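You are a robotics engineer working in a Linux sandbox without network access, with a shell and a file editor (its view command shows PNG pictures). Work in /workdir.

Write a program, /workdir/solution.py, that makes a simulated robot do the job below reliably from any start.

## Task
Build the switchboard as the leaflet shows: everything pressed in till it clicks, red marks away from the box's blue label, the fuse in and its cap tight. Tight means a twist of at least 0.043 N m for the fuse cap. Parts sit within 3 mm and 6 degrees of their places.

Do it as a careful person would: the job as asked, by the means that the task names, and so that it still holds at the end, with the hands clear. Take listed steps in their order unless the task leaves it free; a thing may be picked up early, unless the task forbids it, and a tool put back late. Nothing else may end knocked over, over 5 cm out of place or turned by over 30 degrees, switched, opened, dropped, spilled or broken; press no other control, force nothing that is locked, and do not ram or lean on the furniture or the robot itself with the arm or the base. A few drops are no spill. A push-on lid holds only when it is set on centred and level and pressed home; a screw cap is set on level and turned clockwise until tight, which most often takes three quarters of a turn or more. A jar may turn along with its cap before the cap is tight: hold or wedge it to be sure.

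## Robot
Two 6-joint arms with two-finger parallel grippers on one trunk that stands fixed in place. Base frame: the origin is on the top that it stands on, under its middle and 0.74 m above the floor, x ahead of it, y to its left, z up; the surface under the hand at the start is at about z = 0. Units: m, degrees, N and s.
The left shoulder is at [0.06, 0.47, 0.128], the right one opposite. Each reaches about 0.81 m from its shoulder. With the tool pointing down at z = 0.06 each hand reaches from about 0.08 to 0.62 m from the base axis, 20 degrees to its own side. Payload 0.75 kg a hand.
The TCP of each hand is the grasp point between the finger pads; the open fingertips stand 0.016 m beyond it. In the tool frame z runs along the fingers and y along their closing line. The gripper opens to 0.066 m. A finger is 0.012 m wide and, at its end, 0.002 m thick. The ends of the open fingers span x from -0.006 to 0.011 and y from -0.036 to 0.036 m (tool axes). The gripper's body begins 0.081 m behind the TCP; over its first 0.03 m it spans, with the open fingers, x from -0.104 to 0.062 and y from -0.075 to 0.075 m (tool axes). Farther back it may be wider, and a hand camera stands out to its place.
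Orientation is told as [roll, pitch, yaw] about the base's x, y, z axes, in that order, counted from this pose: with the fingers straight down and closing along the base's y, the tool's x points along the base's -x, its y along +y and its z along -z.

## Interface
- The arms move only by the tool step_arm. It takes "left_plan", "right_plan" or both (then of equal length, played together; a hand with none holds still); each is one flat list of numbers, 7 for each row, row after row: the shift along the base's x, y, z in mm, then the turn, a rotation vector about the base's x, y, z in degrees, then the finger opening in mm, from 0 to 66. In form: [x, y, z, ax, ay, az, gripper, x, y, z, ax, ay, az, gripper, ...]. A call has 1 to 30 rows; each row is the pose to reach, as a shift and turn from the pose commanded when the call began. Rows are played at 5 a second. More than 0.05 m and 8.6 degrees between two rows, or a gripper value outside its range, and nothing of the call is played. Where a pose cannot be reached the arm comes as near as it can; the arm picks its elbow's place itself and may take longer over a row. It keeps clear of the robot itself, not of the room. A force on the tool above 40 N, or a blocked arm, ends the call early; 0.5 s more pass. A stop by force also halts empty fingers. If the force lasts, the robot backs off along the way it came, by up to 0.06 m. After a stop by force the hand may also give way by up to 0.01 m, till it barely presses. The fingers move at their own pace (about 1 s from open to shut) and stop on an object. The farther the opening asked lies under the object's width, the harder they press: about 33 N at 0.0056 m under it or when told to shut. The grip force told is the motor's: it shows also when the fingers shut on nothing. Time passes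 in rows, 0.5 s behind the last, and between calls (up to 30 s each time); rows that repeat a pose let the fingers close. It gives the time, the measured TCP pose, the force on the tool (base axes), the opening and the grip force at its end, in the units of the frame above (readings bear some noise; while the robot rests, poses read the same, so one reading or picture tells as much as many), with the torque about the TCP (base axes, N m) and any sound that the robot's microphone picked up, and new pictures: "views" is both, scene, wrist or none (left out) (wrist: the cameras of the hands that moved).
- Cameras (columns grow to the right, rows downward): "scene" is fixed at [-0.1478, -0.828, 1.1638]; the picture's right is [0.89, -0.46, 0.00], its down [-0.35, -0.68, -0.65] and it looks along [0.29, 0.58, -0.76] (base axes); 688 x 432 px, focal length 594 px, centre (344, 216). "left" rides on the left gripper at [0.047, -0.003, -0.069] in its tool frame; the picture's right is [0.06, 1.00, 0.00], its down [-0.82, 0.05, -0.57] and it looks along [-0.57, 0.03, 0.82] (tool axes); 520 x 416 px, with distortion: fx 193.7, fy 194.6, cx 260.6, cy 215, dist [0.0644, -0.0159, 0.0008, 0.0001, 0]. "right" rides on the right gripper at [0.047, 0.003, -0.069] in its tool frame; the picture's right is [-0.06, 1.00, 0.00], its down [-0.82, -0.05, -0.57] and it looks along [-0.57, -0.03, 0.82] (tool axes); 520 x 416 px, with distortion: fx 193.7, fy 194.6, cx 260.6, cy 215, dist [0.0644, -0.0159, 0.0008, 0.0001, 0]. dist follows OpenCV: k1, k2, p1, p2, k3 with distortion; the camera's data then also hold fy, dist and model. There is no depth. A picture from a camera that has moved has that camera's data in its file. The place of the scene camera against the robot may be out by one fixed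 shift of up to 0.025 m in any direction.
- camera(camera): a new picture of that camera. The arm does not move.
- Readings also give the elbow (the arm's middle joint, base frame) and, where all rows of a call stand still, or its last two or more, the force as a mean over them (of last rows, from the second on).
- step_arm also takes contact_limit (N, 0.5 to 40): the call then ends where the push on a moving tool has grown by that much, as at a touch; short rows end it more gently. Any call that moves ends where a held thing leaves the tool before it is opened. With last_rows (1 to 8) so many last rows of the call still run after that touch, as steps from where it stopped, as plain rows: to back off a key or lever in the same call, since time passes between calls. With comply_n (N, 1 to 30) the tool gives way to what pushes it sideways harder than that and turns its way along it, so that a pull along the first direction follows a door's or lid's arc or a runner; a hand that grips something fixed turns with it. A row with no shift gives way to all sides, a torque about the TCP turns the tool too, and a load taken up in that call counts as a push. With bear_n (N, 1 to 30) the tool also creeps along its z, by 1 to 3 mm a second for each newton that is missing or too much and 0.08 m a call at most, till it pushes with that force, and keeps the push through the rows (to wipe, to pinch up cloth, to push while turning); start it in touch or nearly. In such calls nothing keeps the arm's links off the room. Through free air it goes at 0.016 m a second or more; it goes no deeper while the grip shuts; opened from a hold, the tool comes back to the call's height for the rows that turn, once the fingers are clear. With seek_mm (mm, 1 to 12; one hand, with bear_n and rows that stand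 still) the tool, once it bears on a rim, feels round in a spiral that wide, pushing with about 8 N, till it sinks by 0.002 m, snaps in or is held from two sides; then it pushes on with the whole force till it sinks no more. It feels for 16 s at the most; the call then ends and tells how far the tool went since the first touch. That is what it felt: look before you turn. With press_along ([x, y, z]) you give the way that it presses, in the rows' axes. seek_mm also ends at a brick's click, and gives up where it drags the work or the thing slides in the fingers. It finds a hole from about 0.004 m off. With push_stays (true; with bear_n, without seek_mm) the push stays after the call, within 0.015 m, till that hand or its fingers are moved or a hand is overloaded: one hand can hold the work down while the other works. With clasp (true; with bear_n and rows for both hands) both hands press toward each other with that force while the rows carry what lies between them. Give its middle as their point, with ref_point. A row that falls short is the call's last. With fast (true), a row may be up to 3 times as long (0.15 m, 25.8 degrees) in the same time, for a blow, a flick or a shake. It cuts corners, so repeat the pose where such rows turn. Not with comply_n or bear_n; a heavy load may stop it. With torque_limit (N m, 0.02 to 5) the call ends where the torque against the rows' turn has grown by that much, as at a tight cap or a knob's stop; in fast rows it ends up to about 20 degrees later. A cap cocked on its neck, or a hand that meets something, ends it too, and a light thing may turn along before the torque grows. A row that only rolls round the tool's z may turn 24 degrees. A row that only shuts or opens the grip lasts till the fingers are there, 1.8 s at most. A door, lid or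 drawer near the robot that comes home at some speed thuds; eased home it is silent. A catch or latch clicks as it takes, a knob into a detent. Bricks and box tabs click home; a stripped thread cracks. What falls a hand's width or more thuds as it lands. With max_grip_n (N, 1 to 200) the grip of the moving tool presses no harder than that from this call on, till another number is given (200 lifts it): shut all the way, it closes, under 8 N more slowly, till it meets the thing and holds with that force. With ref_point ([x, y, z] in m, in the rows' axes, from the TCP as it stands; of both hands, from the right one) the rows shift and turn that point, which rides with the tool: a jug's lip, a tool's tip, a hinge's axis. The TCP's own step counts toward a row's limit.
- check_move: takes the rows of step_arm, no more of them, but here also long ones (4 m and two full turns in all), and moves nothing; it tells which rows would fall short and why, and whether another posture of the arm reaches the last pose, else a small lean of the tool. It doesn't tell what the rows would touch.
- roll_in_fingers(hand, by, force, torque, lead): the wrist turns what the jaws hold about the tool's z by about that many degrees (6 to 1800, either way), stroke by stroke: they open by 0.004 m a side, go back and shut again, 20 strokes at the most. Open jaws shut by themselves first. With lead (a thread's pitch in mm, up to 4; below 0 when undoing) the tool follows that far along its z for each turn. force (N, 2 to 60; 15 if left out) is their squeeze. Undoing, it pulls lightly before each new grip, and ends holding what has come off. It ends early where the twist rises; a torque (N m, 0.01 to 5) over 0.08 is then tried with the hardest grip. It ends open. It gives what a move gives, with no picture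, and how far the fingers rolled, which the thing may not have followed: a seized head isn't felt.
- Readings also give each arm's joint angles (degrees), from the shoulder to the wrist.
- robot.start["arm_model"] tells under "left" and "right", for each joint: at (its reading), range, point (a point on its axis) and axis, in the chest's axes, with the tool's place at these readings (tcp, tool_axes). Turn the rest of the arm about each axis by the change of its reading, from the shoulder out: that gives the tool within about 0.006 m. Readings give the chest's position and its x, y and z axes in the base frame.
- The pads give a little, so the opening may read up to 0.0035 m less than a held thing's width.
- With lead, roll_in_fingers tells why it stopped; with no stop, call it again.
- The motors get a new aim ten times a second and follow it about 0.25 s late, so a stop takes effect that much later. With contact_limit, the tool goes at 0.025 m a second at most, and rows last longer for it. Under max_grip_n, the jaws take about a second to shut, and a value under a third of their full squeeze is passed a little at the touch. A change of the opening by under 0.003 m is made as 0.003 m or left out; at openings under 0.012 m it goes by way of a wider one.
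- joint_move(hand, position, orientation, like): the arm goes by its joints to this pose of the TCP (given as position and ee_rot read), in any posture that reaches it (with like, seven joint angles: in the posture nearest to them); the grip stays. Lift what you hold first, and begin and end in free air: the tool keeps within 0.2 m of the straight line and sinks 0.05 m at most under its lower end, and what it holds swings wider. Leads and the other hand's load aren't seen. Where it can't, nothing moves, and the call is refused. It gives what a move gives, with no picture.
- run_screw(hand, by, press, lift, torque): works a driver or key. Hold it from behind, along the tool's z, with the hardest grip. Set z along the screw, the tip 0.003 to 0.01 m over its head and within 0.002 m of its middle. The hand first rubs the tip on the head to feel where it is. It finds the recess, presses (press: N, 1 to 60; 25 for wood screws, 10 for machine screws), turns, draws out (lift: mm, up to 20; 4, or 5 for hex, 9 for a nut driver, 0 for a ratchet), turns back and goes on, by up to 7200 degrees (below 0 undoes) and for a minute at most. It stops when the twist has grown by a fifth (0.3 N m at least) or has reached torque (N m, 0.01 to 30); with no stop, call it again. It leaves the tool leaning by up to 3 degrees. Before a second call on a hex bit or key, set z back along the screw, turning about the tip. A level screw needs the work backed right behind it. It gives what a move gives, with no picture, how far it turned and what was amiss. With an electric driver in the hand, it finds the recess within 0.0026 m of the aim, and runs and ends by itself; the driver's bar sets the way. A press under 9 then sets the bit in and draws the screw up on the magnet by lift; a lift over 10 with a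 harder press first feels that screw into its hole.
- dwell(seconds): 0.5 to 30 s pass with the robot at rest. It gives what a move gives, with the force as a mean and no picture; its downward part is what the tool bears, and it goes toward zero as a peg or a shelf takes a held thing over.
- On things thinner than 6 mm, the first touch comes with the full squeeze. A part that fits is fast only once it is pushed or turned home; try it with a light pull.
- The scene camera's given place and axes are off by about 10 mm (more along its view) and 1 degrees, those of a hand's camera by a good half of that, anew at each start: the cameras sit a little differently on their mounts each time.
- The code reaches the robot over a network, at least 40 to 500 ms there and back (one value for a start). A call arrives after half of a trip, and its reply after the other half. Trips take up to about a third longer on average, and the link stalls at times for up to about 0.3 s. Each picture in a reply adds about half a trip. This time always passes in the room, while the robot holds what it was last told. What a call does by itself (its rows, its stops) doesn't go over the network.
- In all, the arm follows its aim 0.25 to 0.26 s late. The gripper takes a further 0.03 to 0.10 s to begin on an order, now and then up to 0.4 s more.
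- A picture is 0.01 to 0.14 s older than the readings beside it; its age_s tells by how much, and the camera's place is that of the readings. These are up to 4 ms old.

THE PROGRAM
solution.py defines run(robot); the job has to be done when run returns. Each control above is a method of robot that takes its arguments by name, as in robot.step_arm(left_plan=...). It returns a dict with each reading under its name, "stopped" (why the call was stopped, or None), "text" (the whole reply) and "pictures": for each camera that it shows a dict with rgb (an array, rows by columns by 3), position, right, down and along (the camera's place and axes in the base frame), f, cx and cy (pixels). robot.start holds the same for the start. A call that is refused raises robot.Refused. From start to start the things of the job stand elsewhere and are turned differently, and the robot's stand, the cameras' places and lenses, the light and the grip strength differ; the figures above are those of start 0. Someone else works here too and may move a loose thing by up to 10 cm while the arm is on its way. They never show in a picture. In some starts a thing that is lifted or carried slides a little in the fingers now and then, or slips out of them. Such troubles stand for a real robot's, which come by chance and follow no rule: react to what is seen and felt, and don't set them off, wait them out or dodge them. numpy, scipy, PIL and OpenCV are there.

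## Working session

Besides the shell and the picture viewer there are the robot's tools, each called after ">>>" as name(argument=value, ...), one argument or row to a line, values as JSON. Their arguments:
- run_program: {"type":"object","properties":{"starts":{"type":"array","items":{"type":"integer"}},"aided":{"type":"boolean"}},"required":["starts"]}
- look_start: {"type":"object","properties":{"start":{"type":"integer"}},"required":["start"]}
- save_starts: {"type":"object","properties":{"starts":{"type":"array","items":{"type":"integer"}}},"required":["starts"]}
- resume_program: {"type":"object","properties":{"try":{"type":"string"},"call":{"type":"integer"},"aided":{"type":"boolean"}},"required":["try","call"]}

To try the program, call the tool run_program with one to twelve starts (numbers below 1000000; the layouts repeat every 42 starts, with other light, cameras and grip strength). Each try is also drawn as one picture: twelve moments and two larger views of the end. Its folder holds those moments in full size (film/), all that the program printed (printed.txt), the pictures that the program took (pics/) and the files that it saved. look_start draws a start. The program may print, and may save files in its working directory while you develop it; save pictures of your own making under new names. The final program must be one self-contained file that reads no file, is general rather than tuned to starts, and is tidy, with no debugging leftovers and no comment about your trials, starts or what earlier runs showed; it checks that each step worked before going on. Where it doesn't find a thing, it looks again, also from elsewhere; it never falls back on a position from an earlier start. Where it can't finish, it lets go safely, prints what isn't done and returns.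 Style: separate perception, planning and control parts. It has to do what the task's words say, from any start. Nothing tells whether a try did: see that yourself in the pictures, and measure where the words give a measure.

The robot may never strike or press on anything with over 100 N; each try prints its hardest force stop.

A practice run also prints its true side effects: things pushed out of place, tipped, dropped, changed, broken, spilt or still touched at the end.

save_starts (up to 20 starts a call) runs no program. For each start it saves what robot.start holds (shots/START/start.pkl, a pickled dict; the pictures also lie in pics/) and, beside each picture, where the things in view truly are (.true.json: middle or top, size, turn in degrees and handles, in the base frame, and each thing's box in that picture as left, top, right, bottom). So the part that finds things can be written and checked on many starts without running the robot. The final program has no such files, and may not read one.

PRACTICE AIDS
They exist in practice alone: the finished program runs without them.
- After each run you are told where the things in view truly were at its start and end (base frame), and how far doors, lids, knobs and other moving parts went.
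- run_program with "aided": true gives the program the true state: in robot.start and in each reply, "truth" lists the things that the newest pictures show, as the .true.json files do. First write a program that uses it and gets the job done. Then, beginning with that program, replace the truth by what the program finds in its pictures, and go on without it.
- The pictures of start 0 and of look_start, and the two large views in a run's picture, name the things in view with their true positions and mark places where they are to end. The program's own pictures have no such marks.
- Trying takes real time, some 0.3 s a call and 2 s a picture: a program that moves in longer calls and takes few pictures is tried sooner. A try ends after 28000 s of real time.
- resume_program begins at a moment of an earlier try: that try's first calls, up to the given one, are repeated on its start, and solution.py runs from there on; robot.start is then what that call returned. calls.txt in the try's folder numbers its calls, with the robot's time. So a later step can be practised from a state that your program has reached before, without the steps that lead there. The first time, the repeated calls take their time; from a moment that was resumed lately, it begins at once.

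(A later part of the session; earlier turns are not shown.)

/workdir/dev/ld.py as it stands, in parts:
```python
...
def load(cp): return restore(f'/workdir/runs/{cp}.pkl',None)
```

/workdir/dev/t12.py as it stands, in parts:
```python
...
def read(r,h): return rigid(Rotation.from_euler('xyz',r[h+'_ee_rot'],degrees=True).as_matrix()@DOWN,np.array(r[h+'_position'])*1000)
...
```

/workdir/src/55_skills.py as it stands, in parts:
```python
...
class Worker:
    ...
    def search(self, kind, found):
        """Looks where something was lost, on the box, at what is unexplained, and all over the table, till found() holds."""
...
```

View /workdir/m1.png

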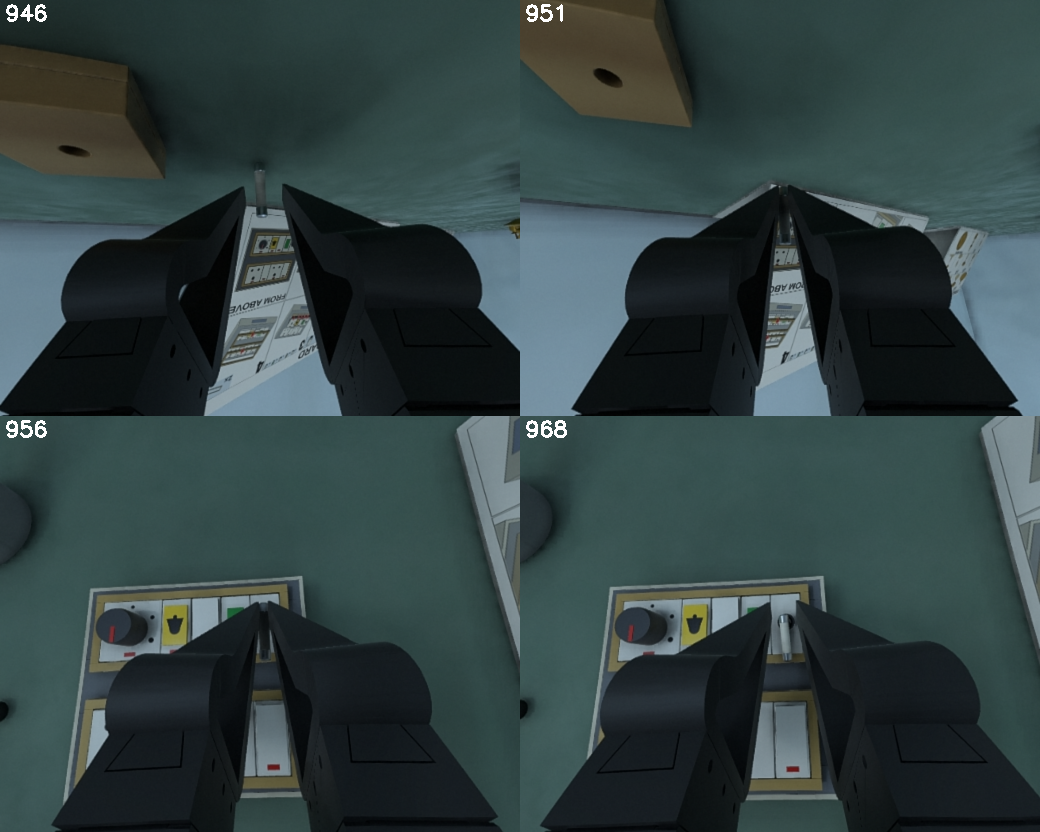

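```bash
cd /workdir; cat > dev/t63.py <<'E'
import glob,re,collections,numpy as np
D=collections.defaultdict(list); seen=collections.Counter(); knob=[]
for f in sorted(glob.glob('runs/04[1-9]_*/notes.txt')+glob.glob('runs/05*/notes.txt')):
    kind=None
    for l in open(f):
        m=re.search(r'take (.+?) (16|0) (True|False)',l)
        if m: kind=m[1]
        m=re.search(r'grip \[.*\] opening ([\d.]+) ([\d.]+)',l)
        if m: D[kind,round(float(m[2]))].append(float(m[1])-float(m[2]))
        m=re.search(r'align .*(True|False)$',l.strip())
        if m: seen[kind,m[1]]+=1
        if 'SEATED knob' in l: knob.append((f.split('/')[1],l.split('[')[-1].strip()))
for k,v in sorted(D.items()): v=np.sort(v); print(k,len(v),v[:3].round(1),np.median(v).round(1),v[-5:].round(1))
print(sorted(seen.items()))
print([(a[4:],b.split()[-1]) for a,b in knob])
E
python dev/t63.py; grep -n "knob\|mark" runs/052_start343/notes.txt | tail -30 | cut -c1-170
```

```text
('bell push', 45) 123 [-1.3 -1.3 -1.3] -1.2 [-1.1 -1.  -1.  -1.  -1. ]
('frame', 6) 10 [-1.5 -1.5 -1.5] -1.3 [-1.3 -1.3 -1.3 -1.3  1.5]
('frame', 59) 141 [-1.4 -1.4 -1.4] -1.2 [-1.1 -1.  -1.  -1.  -1. ]
('fuse', 6) 59 [-1.6 -1.5 -1.4] -1.2 [-1.1 -1.1 -1.  -1.  -1. ]
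('fuse cap', 18) 65 [-1.7 -1.4 -1.4] -0.5 [4.  4.  4.3 4.6 5.1]
('fuse holder', 22) 1 [-1.3] -1.3 [-1.3]
('fuse holder', 38) 4 [-1.5 -1.4 -1.2] -1.3 [-1.5 -1.4 -1.2 -0.8]
('fuse holder', 45) 121 [-1.2 -1.2 -1.2] -0.7 [-0.5 -0.5 -0.5 -0.4 -0.4]
('knob', 25) 58 [-1.9 -1.8 -1.8] -1.4 [-0.8 -0.8 -0.8 -0.7 -0.7]
('pilot light', 32) 2 [-0.6 -0.5] -0.6 [-0.6 -0.5]
('pilot light', 38) 1 [-1.6] -1.6 [-1.6]
('pilot light', 45) 117 [-1.3 -1.3 -1.3] -1.2 [-1. -1. -1. -1. -1.]
('regulator', 45) 54 [-1.3 -1.3 -1.3] -1.2 [-1.1 -1.1 -1.1 -1.  -1. ]
('socket', 44) 4 [-1.2 -1.2 -1.2] -1.2 [-1.2 -1.2 -1.2 -1.1]
('socket', 45) 108 [-1.3 -1.3 -1.3] -1.2 [-1. -1. -1. -1. -1.]
('switch', 22) 2 [-1.2 -1.1] -1.2 [-1.2 -1.1]
('switch', 34) 4 [-1.8 -1.8 -1.7] -1.8 [-1.8 -1.8 -1.7 -1.7]
('switch', 38) 2 [-1.5 -1.4] -1.5 [-1.5 -1.4]
('switch', 45) 335 [-1.3 -1.3 -1.3] -1.2 [-1. -1. -1. -1. -1.]
[(('bell push', 'True'), 50), (('frame', 'True'), 132), (('fuse', 'False'), 57), (('fuse', 'True'), 16), (('fuse cap', 'False'), 3), (('fuse cap', 'True'), 49), (('fuse holder', 'True'), 48), (('knob', 'True'), 51), (('pilot light', 'True'), 49), (('regulator', 'True'), 49), (('socket', 'True'), 97), (('switch', 'True'), 145)]
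[('start241', '-0.25]'), ('start242', '0.21]'), ('start244', '0.18]'), ('start245', '-0.07]'), ('start246', '0.33]'), ('start247', '-0.39]'), ('start249', '-0.12]'), ('start251', '0.13]'), ('start249', ']'), ('start300', '-0.28]'), ('start301', '0.02]'), ('start303', '0.06]'), ('start305', '0.05]'), ('start307', '-0.08]'), ('start309', '-0.29]'), ('start311', '-0.22]'), ('start312', '0.08]'), ('start313', '-0.12]'), ('start314', '-0.14]'), ('start315', '-0.03]'), ('start316', '0.09]'), ('start317', '0.01]'), ('start318', '-0.06]'), ('start319', '0.25]'), ('start320', '-0.01]'), ('start322', '-0.22]'), ('start323', '0.25]'), ('start326', '0.34]'), ('start327', '0.12]'), ('start328', '-0.01]'), ('start329', '0.03]'), ('start330', '-0.24]'), ('start331', '0.23]'), ('start332', '0.32]'), ('start333', ']'), ('start334', '-0.11]'), ('start335', '-0.18]'), ('start336', '0.46]'), ('start337', '-0.09]'), ('start338', ']'), ('start329', '0.22]'), ('start340', '-0.03]'), ('start341', '-0.34]'), ('start342', '-0.09]'), ('start343', '-0.64]'), ('start344', '-0.22]'), ('start345', '-0.43]'), ('start346', '-1.03]'), ('start347', '-0.39]')]
414:[943 p208]   take knob 16 True [0.01 0.   0.02 0.03 0.08 0.01]
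415:[945 p209]    mark 1.28 0.88
416:[945 p209]   take knob 0 True [0.01 0.01 0.01 0.1  0.15 0.06]
418:[951 p210]    mark 2.96 0.41
420:[951 p210]   plan knob 0.01 [('l', 1, 1, 0.0)] 1 1
421:[954 p210] DROP knob [294.  47. 102.] in box [-32.   4. 102.]
422:[957 p210] TROUBLE the knob slipped out of the fingers
423:[957 p210]   SEARCH knob [303.12  63.55   0.  ] [[502.0, 154.0, 22.0], [505.0, 47.0, 22.0], [67.0, 140.0, 19.0], [320.0, 417.0, 11.0], [500.0, 204.0, 22.0], [698.0, 4
424:[967 p213]   FALLEN? knob 3 1.35 0.46 middle [278.65  45.34  62.88] tilt 0.00
425:[987 p217]   FALLEN? knob 7 1.33 0.45 middle [279.13  45.92  60.47] tilt 0.00
426:[987 p217]    mark -10.82 -11.65
427:[987 p217]    measure knob False score 0.35 len 105 in 0.91 shown 1.00 d [-0.59 -0.58 -1.07 -0.63 -1.17  0.15]
428:[987 p217]    SLID knob True 0.29 0.99 [-2.17 -0.99 -5.55 -1.61 -6.04  0.75]
429:[987 p217]    mark -0.26 0.50
430:[987 p217]    measure knob False score 0.00 len 114 in 0.77 shown 1.00 d [-0.19  0.1  -0.13 -0.08 -0.01 -0.  ]
431:[987 p217]    mark -1.15 -1.25
432:[987 p217]    mark -1.23 -1.40
433:[987 p217]    mark -0.70 -0.74
434:[987 p217]   plan knob 6.01 [('l', 0, 3, 0.0), ('l', 1, 0, 0.0)] 2 2
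435:[989 p218]    SLID knob True 0.46 0.87 [ 0.04  0.29 -2.27  5.58  6.28 -0.47]
436:[989 p218]    mark 1.44 1.01
437:[989 p218]   take knob 16 True [-0.04  0.29 -2.11  5.69  6.27  0.98]
438:[991 p219]    mark -0.02 -0.01
439:[991 p219]   take knob 0 True [ 0.04  0.2  -2.47  5.47  6.55  1.01]
441:[995 p220]    mark 1.87 0.77
443:[995 p220]   plan knob 0.00 [('l', 1, 0, 0.0)] 1 1
444:[997 p221]    mark -0.60 -0.88
445:[999 p222]    mark -0.66 -0.70
452:[1011 p223]    mark -2.61 -2.79
453:[1011 p223]   SEATED knob knob True [ 0.22 -0.01 -0.2   0.    0.13 -0.64]
```

```bash
cd /workdir; grep -n "def viewpoints" -A34 src/40_planning*; grep -n "def mark_angle" -A28 src/30_vision*
```

```text
362:    def viewpoints(self, point, facing=Z, distances=(150, 200, 260), tried=(), hands=HANDS, without=()):
363-        """Hands and poses from which a point is seen squarely to a face and unlike before, the best first."""
364-        azimuth, height, distance, aside = lattice(np.arange(0, 360, 15) * DEG, np.array([30, 42, 55, 70, 85]) * DEG,
365-                                                   distances, np.array([0, 15, 28]) * DEG).T
366-        toward = np.c_[np.cos(azimuth) * np.cos(height), np.sin(azimuth) * np.cos(height), np.sin(height)]
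367-        right = np.c_[-np.sin(azimuth), np.cos(azimuth), 0 * azimuth]
368-        along = (turn(-aside[:, None] * right) @ -toward[..., None])[..., 0]
369-        cameras = rigid(np.stack([right, np.cross(along, right), along], -1), point + distance[:, None] * toward)
370-        cost = aside - 3 * np.log(np.maximum(toward @ facing - 0.15, 1e-4) * (150 / distance) ** 2)
371-        for before in tried:
372-            cost += 6 * np.maximum(1 - norm(cameras[:, :3, 3] - before) / 90, 0)
373-        scene = [(thing.shape, shift(-point) @ self.world.pose_of(thing)) for thing in self.world.standing() if thing not in without]
374-        cost += 8 * np.isfinite(render(scene, toward)[0])
375-        options = []
376-        for hand in hands:
377-            poses = cameras @ inverse(self.world.mounts[hand])
378-            total = cost + self.posture_cost(hand, poses)
379-            best = np.argsort(total)[:300]
380-            total = total[best] + 2 * self.room_cost(shift(-15 * Z) @ poses[best], OPEN - JAW_ROOM)
381-            options += [(worth, hand, pose) for worth, pose in zip(total, poses[best]) if worth < 18]
382-        options.sort(key=lambda option: option[0])
383-        while options:
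384-            _, hand, pose = options[0]
385-            yield hand, pose
386-            options = [option for option in options if option[1] != hand or norm(option[2][:3, 3] - pose[:3, 3]) > 45]
387-
388-    def routes(self, hand, joints, goal, width, load=None):
389-        """Paths of joint angles to a pose, straight or over a higher or nearer way, the clearest first."""
390-        world, options = self.world, []
391-        start, end = world.hand_pose(hand, joints), world.joints_for(hand, goal)
392-        for height, reach in ((0, 700), (100, 595), (150, 590), (220, 570), (220, 440), (300, 540), (300, 420)):
393-            corners = [joints, end]
394-            if height:
395-                corners[1:1] = [within_range(world.joints_for(hand, raised(hand, pose, height, reach))) for pose in (start, goal)]
396-            path = np.concatenate([joint_steps(a, b) for a, b in zip(corners, corners[1:])])
225:def mark_angle(view, pose):
226-    """How far the knob's red mark runs askew of where this pose in the camera's frame has it, or None."""
227-    along, across = np.arange(2.5, 10.6, 0.5), np.arange(-6, 6.1, 0.2)
228-    points = apply(pose, lattice(along, across, [KNOB_HEIGHT])[:, (1, 0, 2)]).reshape(len(along), len(across), 3)
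229-    redness = cv2.blur(view.sample(view.project(points)) @ np.float32([1, -0.5, -0.5]), (5, 1))
230-    redness -= np.median(redness)
231-    peaks = redness.max(1)
232-    weights = np.maximum(redness - 0.35 * peaks[:, None], 1e-6)
233-    rows = (peaks > max(0.7 * peaks.max(), 20)) & (view.label_at(points[:, np.abs(across) < 1.5]) >= 0).all(1)
234-    if rows.sum() > 9 and unit(points[0, 0]) @ pose[:3, 2] < -0.3:
235-        return -np.arctan(np.polyfit(along[rows], (weights @ across / weights.sum(1))[rows], 1)[0])
236-
237-
238-def find_mount(views):
239-    """The camera's true pose on its hand, from the outline of the fingers at several openings."""
240-    nominal, edges = CAMERA_MOUNT[views[0].hand], []
241-    for first, last, count in ((TIP_FRONT + 32 * EDGE_FRONT, TIP_FRONT, 24), (TIP_FRONT, TIP_REAR, 6),
242-                               (TIP_REAR, TIP_REAR + 45 * EDGE_REAR, 30)):
243-        edges += [(first + (last - first) * k / (count + 3), unit(last - first)) for k in range(2, count + 2)]
244-    points, steps = np.swapaxes(edges, 0, 1)
245-    steps = np.concatenate([steps, steps * (-1, 1, -1)])
246-    points = [np.concatenate([(points + view.opening / 2 * Y) * (1, side, 1) for side in (1, -1)]) for view in views]
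247-
248-    def mounted(error):
249-        return shift(error[..., :3]) @ nominal @ twist(error * (0, 0, 0, DEG, DEG, DEG))
250-
251-    def outline(error):
252-        back = inverse(mounted(error))
253-        return [edge_normals(view, apply(back, p), steps @ back[:3, :3].T)[:2] for view, p in zip(views, points)]
```

```bash
cd /workdir; cat > dev/t64.py <<'E'
import glob,re
for f in sorted(glob.glob('runs/04[2-9]_*/notes.txt')+glob.glob('runs/05*/notes.txt')):
    L=open(f).read().split('\n')
    for i,l in enumerate(L):
        if 'SEATED knob' in l:
            marks=[x.split()[-1] for x in L[max(0,i-14):i] if ' mark ' in x]
            ins=[x.split('inserted')[-1] for x in L[i-12:i] if 'inserted' in x]
            print(f.split('/')[1],marks[-4:],ins[-1:])
E
python dev/t64.py; sed -n 443,453p runs/052_start343/notes.txt | cut -c1-200
```

```text
042_start249 ['0.99', '0.28', '0.05', '-0.44'] [' [-0.27 -0.3   0.95 -0.21  0.19 -0.23]']
042_start300 ['0.40', '-0.29', '0.41', '-1.23'] [' [-0.11 -0.26  0.48  0.03  0.28  0.05]']
042_start301 ['-0.50', '0.37', '-0.02', '0.10'] [' [-0.15  0.21  0.64 -0.17 -0.    0.05]']
042_start303 ['1.01', '0.60', '0.73', '0.24'] [' [-0.04 -0.29  0.72 -0.12  0.11  0.01]']
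042_start305 ['0.31', '0.62', '0.64', '0.25'] [' [-0.3   0.25  1.15  0.08  0.26  0.22]']
042_start307 ['0.99', '-0.18', '-0.13', '-0.35'] [' [ 0.41 -0.14  0.26  0.12  0.02  0.16]']
042_start309 ['1.12', '0.68', '0.15', '-1.22'] [' [ 0.69 -0.28  1.52  0.07 -0.03 -0.15]']
042_start311 ['2.15', '0.24', '0.54', '-0.97'] [' [ 0.3  -0.38  0.56  0.1  -0.07 -0.08]']
043_start312 ['1.39', '-0.30', '-0.26', '0.31'] [' [-0.27 -0.03  0.37 -0.06  0.06  0.15]']
043_start313 ['0.01', '-0.17', '0.24', '-0.52'] [' [ 0.34 -0.1  -0.08 -0.06 -0.12 -0.17]']
043_start314 ['-0.66', '-0.28', '0.25', '-0.58'] [' [-0.35  0.01  0.97  0.3  -0.09 -0.18]']
043_start315 ['0.12', '3.08', '2.12', '-0.12'] [' [-0.01 -0.15  1.94 -0.09 -0.21 -0.03]']
043_start316 ['-0.40', '-0.01', '0.37'] [' [ 0.54  0.16  2.04 -0.01 -0.1  -0.18]']
043_start317 ['1.34', '0.68', '0.43', '0.04'] [' [-0.77 -0.93  2.06 -0.09  0.11  0.  ]']
043_start318 ['1.11', '-0.36', '0.08', '-0.24'] [' [0.17 0.44 1.21 0.05 0.06 0.15]']
043_start319 ['-0.16', '-0.20', '-0.17', '1.07'] [' [-0.11  0.15  0.41 -0.03  0.08  0.15]']
043_start320 ['0.17', '0.05', '0.10', '-0.03'] [' [ 0.72 -0.17  1.26  0.06 -0.01  0.11]']
043_start322 ['1.08', '-0.64', '-0.28', '-0.95'] [' [-0.12  0.35  1.32 -0.02 -0.   -0.1 ]']
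043_start323 ['11.87', '2.44', '1.42', '1.08'] [' [-0.06 -0.13  0.97  0.05 -0.12  0.05]']
043_start326 ['-1.66', '-0.25', '1.47'] [' [ 0.42 -0.51  1.57  0.02  0.06 -0.06]']
044_start327 ['0.20', '-0.40', '-0.41', '0.51'] [' [ 0.19  0.03  0.38 -0.06  0.06  0.2 ]']
044_start328 ['-0.31', '-0.74', '-0.48', '-0.06'] [' [ 0.21 -0.17  0.7  -0.18  0.02 -0.11]']
044_start329 ['-0.34', '-0.02', '0.22', '0.14'] [' [-0.25 -0.11  1.19 -0.02  0.15 -0.15]']
044_start330 ['-0.58', '0.13', '-0.07', '-1.01'] [' [ 0.01 -0.28  1.29 -0.19 -0.18  0.12]']
044_start331 ['-0.12', '-0.78', '-0.21', '1.07'] [' [ 0.74 -0.83  0.84 -0.05 -0.04  0.17]']
044_start332 ['-0.84', '-0.36', '1.33'] [' [ 0.04  0.18  2.59  0.18 -0.18  0.12]']
044_start333 ['1.13', '-0.20', '-0.12', '-0.44'] [' [-0.26 -0.14  1.4  -0.14  0.1  -0.05]']
044_start334 ['0.51', '-0.08', '-0.12', '-0.43'] [' [ 0.34 -0.57 -0.04 -0.06 -0.08 -0.06]']
044_start335 ['0.83', '-0.39', '0.07', '-0.73'] [' [-0.15  0.26  0.85 -0.13  0.19 -0.1 ]']
044_start336 ['0.61', '1.94', '1.19', '2.03'] [' [-0.29 -0.2   1.15 -0.11 -0.12 -0.01]']
044_start337 ['0.57', '0.52', '-0.38'] [' [-0.6   0.55  1.59  0.13  0.22  0.06]']
044_start338 ['0.11', '0.33', '-0.14', '-0.03'] [' [ 0.21  0.12  0.42 -0.1   0.04  0.01]']
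046_start329 ['-0.85', '0.38', '0.06', '0.99'] [' [-0.32 -0.02  1.31  0.01 -0.03 -0.05]']
052_start340 ['-0.05', '0.05', '-0.04', '-0.15'] [' [-0.12 -0.14  0.71 -0.3   0.09  0.17]']
052_start341 ['1.58', '0.16', '-1.31', '-1.46'] [' [-0.26 -0.23  1.68 -0.05 -0.05 -0.07]']
052_start342 ['0.02', '-0.38', '0.28', '-0.40'] [' [-0.39 -0.24 -0.79  0.18  0.03 -0.11]']
052_start343 ['0.77', '-0.88', '-0.70', '-2.79'] [' [ 0.59 -0.39  0.19  0.09 -0.2   0.09]']
052_start344 ['0.45', '0.09', '-0.07', '-0.99'] [' [ 0.1  -0.52  0.23 -0.23 -0.05  0.03]']
052_start345 ['1.36', '0.03', '-1.90'] [' [-0.28 -0.13  2.04 -0.02  0.03 -0.07]']
052_start346 ['-4.48'] [' [ 0.18  0.21  2.1   0.11 -0.03 -0.05]']
052_start347 ['1.91', '0.04', '0.09', '-1.69'] [' [-0.19  0.56  0.44  0.11  0.07 -0.22]']
[995 p220]   plan knob 0.00 [('l', 1, 0, 0.0)] 1 1
[997 p221]    mark -0.60 -0.88
[999 p222]    mark -0.66 -0.70
[999 p222]   align [ 0.75  0.11  0.93 -0.12 -0.12 -0.43] [ 0.19  0.07  0.41 -0.    0.06 -0.25] True
[1005 p222]   insert [0. 0. 0.] [ 0.59 -0.39  0.19  0.09 -0.2   0.09]
[1005 p222]   inserted [ 0.59 -0.39  0.19  0.09 -0.2   0.09]
[1006 p222]    bear 10 [ 0.6  1.  10.3] [ 0.68  0.9  -1.1 ]
[1007 p222]     heard heard: snap
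[1007 p222]    bear 15 [-0.8  0.9 16. ] [ 0.38  1.1  -2.01]
[1011 p223]    mark -2.61 -2.79
[1011 p223]   SEATED knob knob True [ 0.22 -0.01 -0.2   0.    0.13 -0.64]
```

```bash
cd /workdir; grep -n "SEATED knob" runs/052_start346/notes.txt; awk '/SEATED frame 1/{f=1} f{print} /SEATED knob/{exit}' runs/052_start346/notes.txt | cut -c1-170 | tail -42; grep -n "def turn_by" -A14 src/30_vision*
```

```text
486:[934 p199]   SEATED knob knob True [ 0.05  0.08 -0.13  0.01 -0.   -1.03]
[904 p193]   SEATED frame 1 frame True [-0.1   0.07  0.4   0.05 -0.01  0.14]
[904 p193] CHECKPOINT 3 call 904
[904 p193]   plan knob 6.05 [('r', 0, 0, 0.0), ('r', 1, 0, 0.0)] 2 2
[906 p194]    mark -0.54 0.14
[906 p194]   take knob 16 True [ 0.02  0.   -0.01  0.02 -0.05  0.01]
[908 p195]    mark -0.75 -0.36
[908 p195]   take knob 0 True [ 0.01  0.01 -0.02  0.04 -0.09 -0.01]
[911 p195]   grip [ 0.33  0.38 -0.19] opening 23.10 24.80
[913 p196]   held [-0.13  0.1  -0.52 -0.3   1.05 -3.25]
[913 p196]   plan knob 0.12 [('r', 1, 0, 0.1)] 1 1
[916 p197]    SLID knob False 0.90 1.00 [ 0.21 -0.05 -0.11 -0.88 -2.9  -0.51]
[918 p198]   align [-1.94 -0.54 -2.85 -0.53  0.41 -0.  ] [ 0.06 -0.08  0.3  -0.16  0.15  0.08] True
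[925 p198]    borne 1.22 [2.8 2.8 8.4]
[927 p198]    bear 8 [ 1.8  2.1 12.1] [0.16 0.17 0.6 ]
[928 p198]   insert [0. 0. 0.] [ 0.18  0.21  2.1   0.11 -0.03 -0.05]
[928 p198]   inserted [ 0.18  0.21  2.1   0.11 -0.03 -0.05]
[929 p198]    bear 10 [-0.3 -1.5 12. ] [-0.24  0.37  0.6 ]
[930 p198]     heard heard: snap
[930 p198]    bear 15 [ 0.5  0.9 16.4] [ 0.07 -0.12  0.02]
[934 p199]    mark -4.73 -4.48
[934 p199]   SEATED knob knob True [ 0.05  0.08 -0.13  0.01 -0.   -1.03]
218:    def turn_by(self, angle, doubt=0.7 * DEG):
219-        """Puts another measurement of the turn about the shape's axis in place of the edges' own."""
220-        self.pose = self.pose @ planar(0, 0, angle)
221-        self.information[5] = self.information[:, 5] = self.pull[5] = 0
222-        self.information[5, 5] = doubt ** -2
223-
224-
225-def mark_angle(view, pose):
226-    """How far the knob's red mark runs askew of where this pose in the camera's frame has it, or None."""
227-    along, across = np.arange(2.5, 10.6, 0.5), np.arange(-6, 6.1, 0.2)
228-    points = apply(pose, lattice(along, across, [KNOB_HEIGHT])[:, (1, 0, 2)]).reshape(len(along), len(across), 3)
229-    redness = cv2.blur(view.sample(view.project(points)) @ np.float32([1, -0.5, -0.5]), (5, 1))
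230-    redness -= np.median(redness)
231-    peaks = redness.max(1)
232-    weights = np.maximum(redness - 0.35 * peaks[:, None], 1e-6)
```

```bash
cd /workdir; cat > dev/zoom <<'E'
#!/usr/bin/env python
# zoom RUN x0 y0 size calls...
import cv2,pickle,numpy as np,sys
L=pickle.load(open(f'/workdir/runs/{sys.argv[1]}/log.pkl','rb'))
x0,y0,s=map(int,sys.argv[2:5])
ks=np.array([k for k,(n,kw,r) in enumerate(L) if k and r.get('pictures')]); out=[]
for a in sys.argv[5:]:
    k=ks[np.abs(ks-int(a)).argmin()]; p=list(L[k][2]['pictures'].values())[0]; im=cv2.imdecode(p['rgb'],1)[...,::-1][y0:y0+s,x0:x0+s]
    im=cv2.resize(im,(400,400),interpolation=cv2.INTER_CUBIC); cv2.putText(im,str(k),(5,20),0,0.7,(255,255,255),2); out.append(im)
n=3 if len(out)>4 or len(out)==3 else 2
out+=[out[0]*0]*(-len(out)%n)
cv2.imwrite('/workdir/m1.png',np.vstack([np.hstack(out[i:i+n]) for i in range(0,len(out),n)]))
E
chmod +x dev/zoom; dev/zoom 052_start346 200 140 120 908 913 916 918 934; sed -n 1,75p src/30_vision*
```

```text
# ======================================================================================================
# Perception: single pictures
# ======================================================================================================

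TABLE_COLOUR = np.array(PAINT['table'][1], float)
# How far a pixel's class (columns) speaks for the class that is expected there (rows).
SUPPORT = np.array([[1.0, -0.5, -0.3, -0.5, -1.0, -1.0, -1.0],
                    [-1.0, 1.0, -0.6, 0.0, -0.6, -0.6, -0.6],
                    [-1.0, -0.4, 1.0, 0.8, -0.2, -0.6, -0.6],
                    [-1.0, 0.1, 0.0, 1.0, -0.6, -0.6, -0.6],
                    [-1.0, -0.2, 0.0, -0.6, 1.0, 0.3, -0.6],
                    [-1.0, -0.3, -0.3, -0.3, 0.3, 3.0, -0.6],
                    [-0.3, -0.6, -0.3, -0.6, -0.6, -0.6, 1.5]], np.float32)
# The tones that the paints of each class show on a side and on a top, and their scatter.
PAINT_TONES = {WHITE: ((0.25, 0.22, 0.08), (0.75, 0.22, 0.08), (0.25, 0.08, 0.08)),
               DARK: ((-0.95, 0.18, 0.2), (-0.5, 0.18, 0.2), (0.38, 0.1, 0.11)),
               WARM: ((-0.1, 0.42, -0.45), (0.3, 0.4, -0.35), (0.35, 0.12, 0.2)),
               RED: ((-0.3, 0.9, 0), (0, 0.9, 0), (0.4, 0.3, 0.15)), GREEN: ((-0.3, -0.45, -0.4), (0, -0.45, -0.4), (0.4, 0.2, 0.2))}


class View:
    """A hand camera's picture, with the arm's readings beside it.

    It is white-balanced on the table, whose hue is taken from this and the camera's earlier pictures (casts).
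    """

    def __init__(self, picture, hand, joints, opening, casts=()):
        self.hand, self.joints, self.opening = hand, joints, opening
        self.focal = np.array([picture['f'], picture.get('fy', picture['f'])])
        self.centre = np.array([picture['cx'], picture['cy']])
        self.lens = np.array(picture.get('dist', np.zeros(5)), float)
        raw = picture['rgb'].astype(np.float32) + 1
        self.size = np.array(raw.shape[1::-1])
        small = cv2.resize(raw, None, fx=0.25, fy=0.25, interpolation=cv2.INTER_AREA).reshape(-1, 3)
        hues, lit = small / small[:, 1:2], small[:, 1] > 38
        greenness = np.where(lit & (hues[:, 0] < 1) & (hues[:, 2] > 0.7), -np.log(hues[:, 0] * hues[:, 2]) / 2, -1)
        self.cast = np.median(hues[greenness > np.percentile(greenness, 93) - 0.05], 0)
        cast = np.median([self.cast, *casts], 0)
        table = lit & (np.abs(hues - cast).max(1) < 0.05)
        level = np.median(small[table, 1]) if table.mean() > 0.02 else 85
        self.image = raw * (TABLE_COLOUR / cast / level).astype(np.float32)
        self.labels = classify(self.image)
        self.hidden = np.zeros(raw.shape[:2], bool)

    def project(self, points):
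        """Pixels of points in the camera's frame."""
        x, y = np.moveaxis(points[..., :2] / np.maximum(points[..., 2:], 1e-3), -1, 0)
        r2 = np.minimum(x * x + y * y, 3.5)
        k1, k2, p1, p2 = self.lens[:4]
        gain = 1 + r2 * (k1 + r2 * k2)
        return np.stack([x * gain + 2 * p1 * x * y + p2 * (r2 + 2 * x * x),
                         y * gain + 2 * p2 * x * y + p1 * (r2 + 2 * y * y)], -1) * self.focal + self.centre

    def rays(self, pixels):
        rays = np.ones(np.shape(pixels)[:-1] + (3,))
        rays[..., :2] = (pixels - self.centre) / self.focal
        for _ in range(4):
            rays[..., :2] += (pixels - self.project(rays)) / self.focal / 1.05
        return rays

    def sample(self, pixels):
        return cv2.remap(self.image, pixels.astype(np.float32), None, cv2.INTER_LINEAR,
                         borderMode=cv2.BORDER_REPLICATE)

    def label_at(self, points, labels=None):
        """The class that shows where these points of the camera's frame lie; -1 where the picture doesn't tell."""
        pixels = np.rint(self.project(points)).astype(int)
        inside = (points[..., 2] > 10) & ((pixels > 2) & (pixels < self.size - 3)).all(-1)
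        column, row = np.moveaxis(pixels * inside[..., None], -1, 0)
        return np.where(inside & ~self.hidden[row, column], (self.labels if labels is None else labels)[row, column], -1)

    def hide_fingers(self, mount):
        mask = np.zeros(self.hidden.shape, np.uint8)
        edge = np.array([TIP_FRONT + EDGE_FRONT * back for back in (42, 30, 15, 0)]
                        + [TIP_REAR + EDGE_REAR * back for back in (0, 25, 50, 65)]) + self.opening / 2 * Y
```

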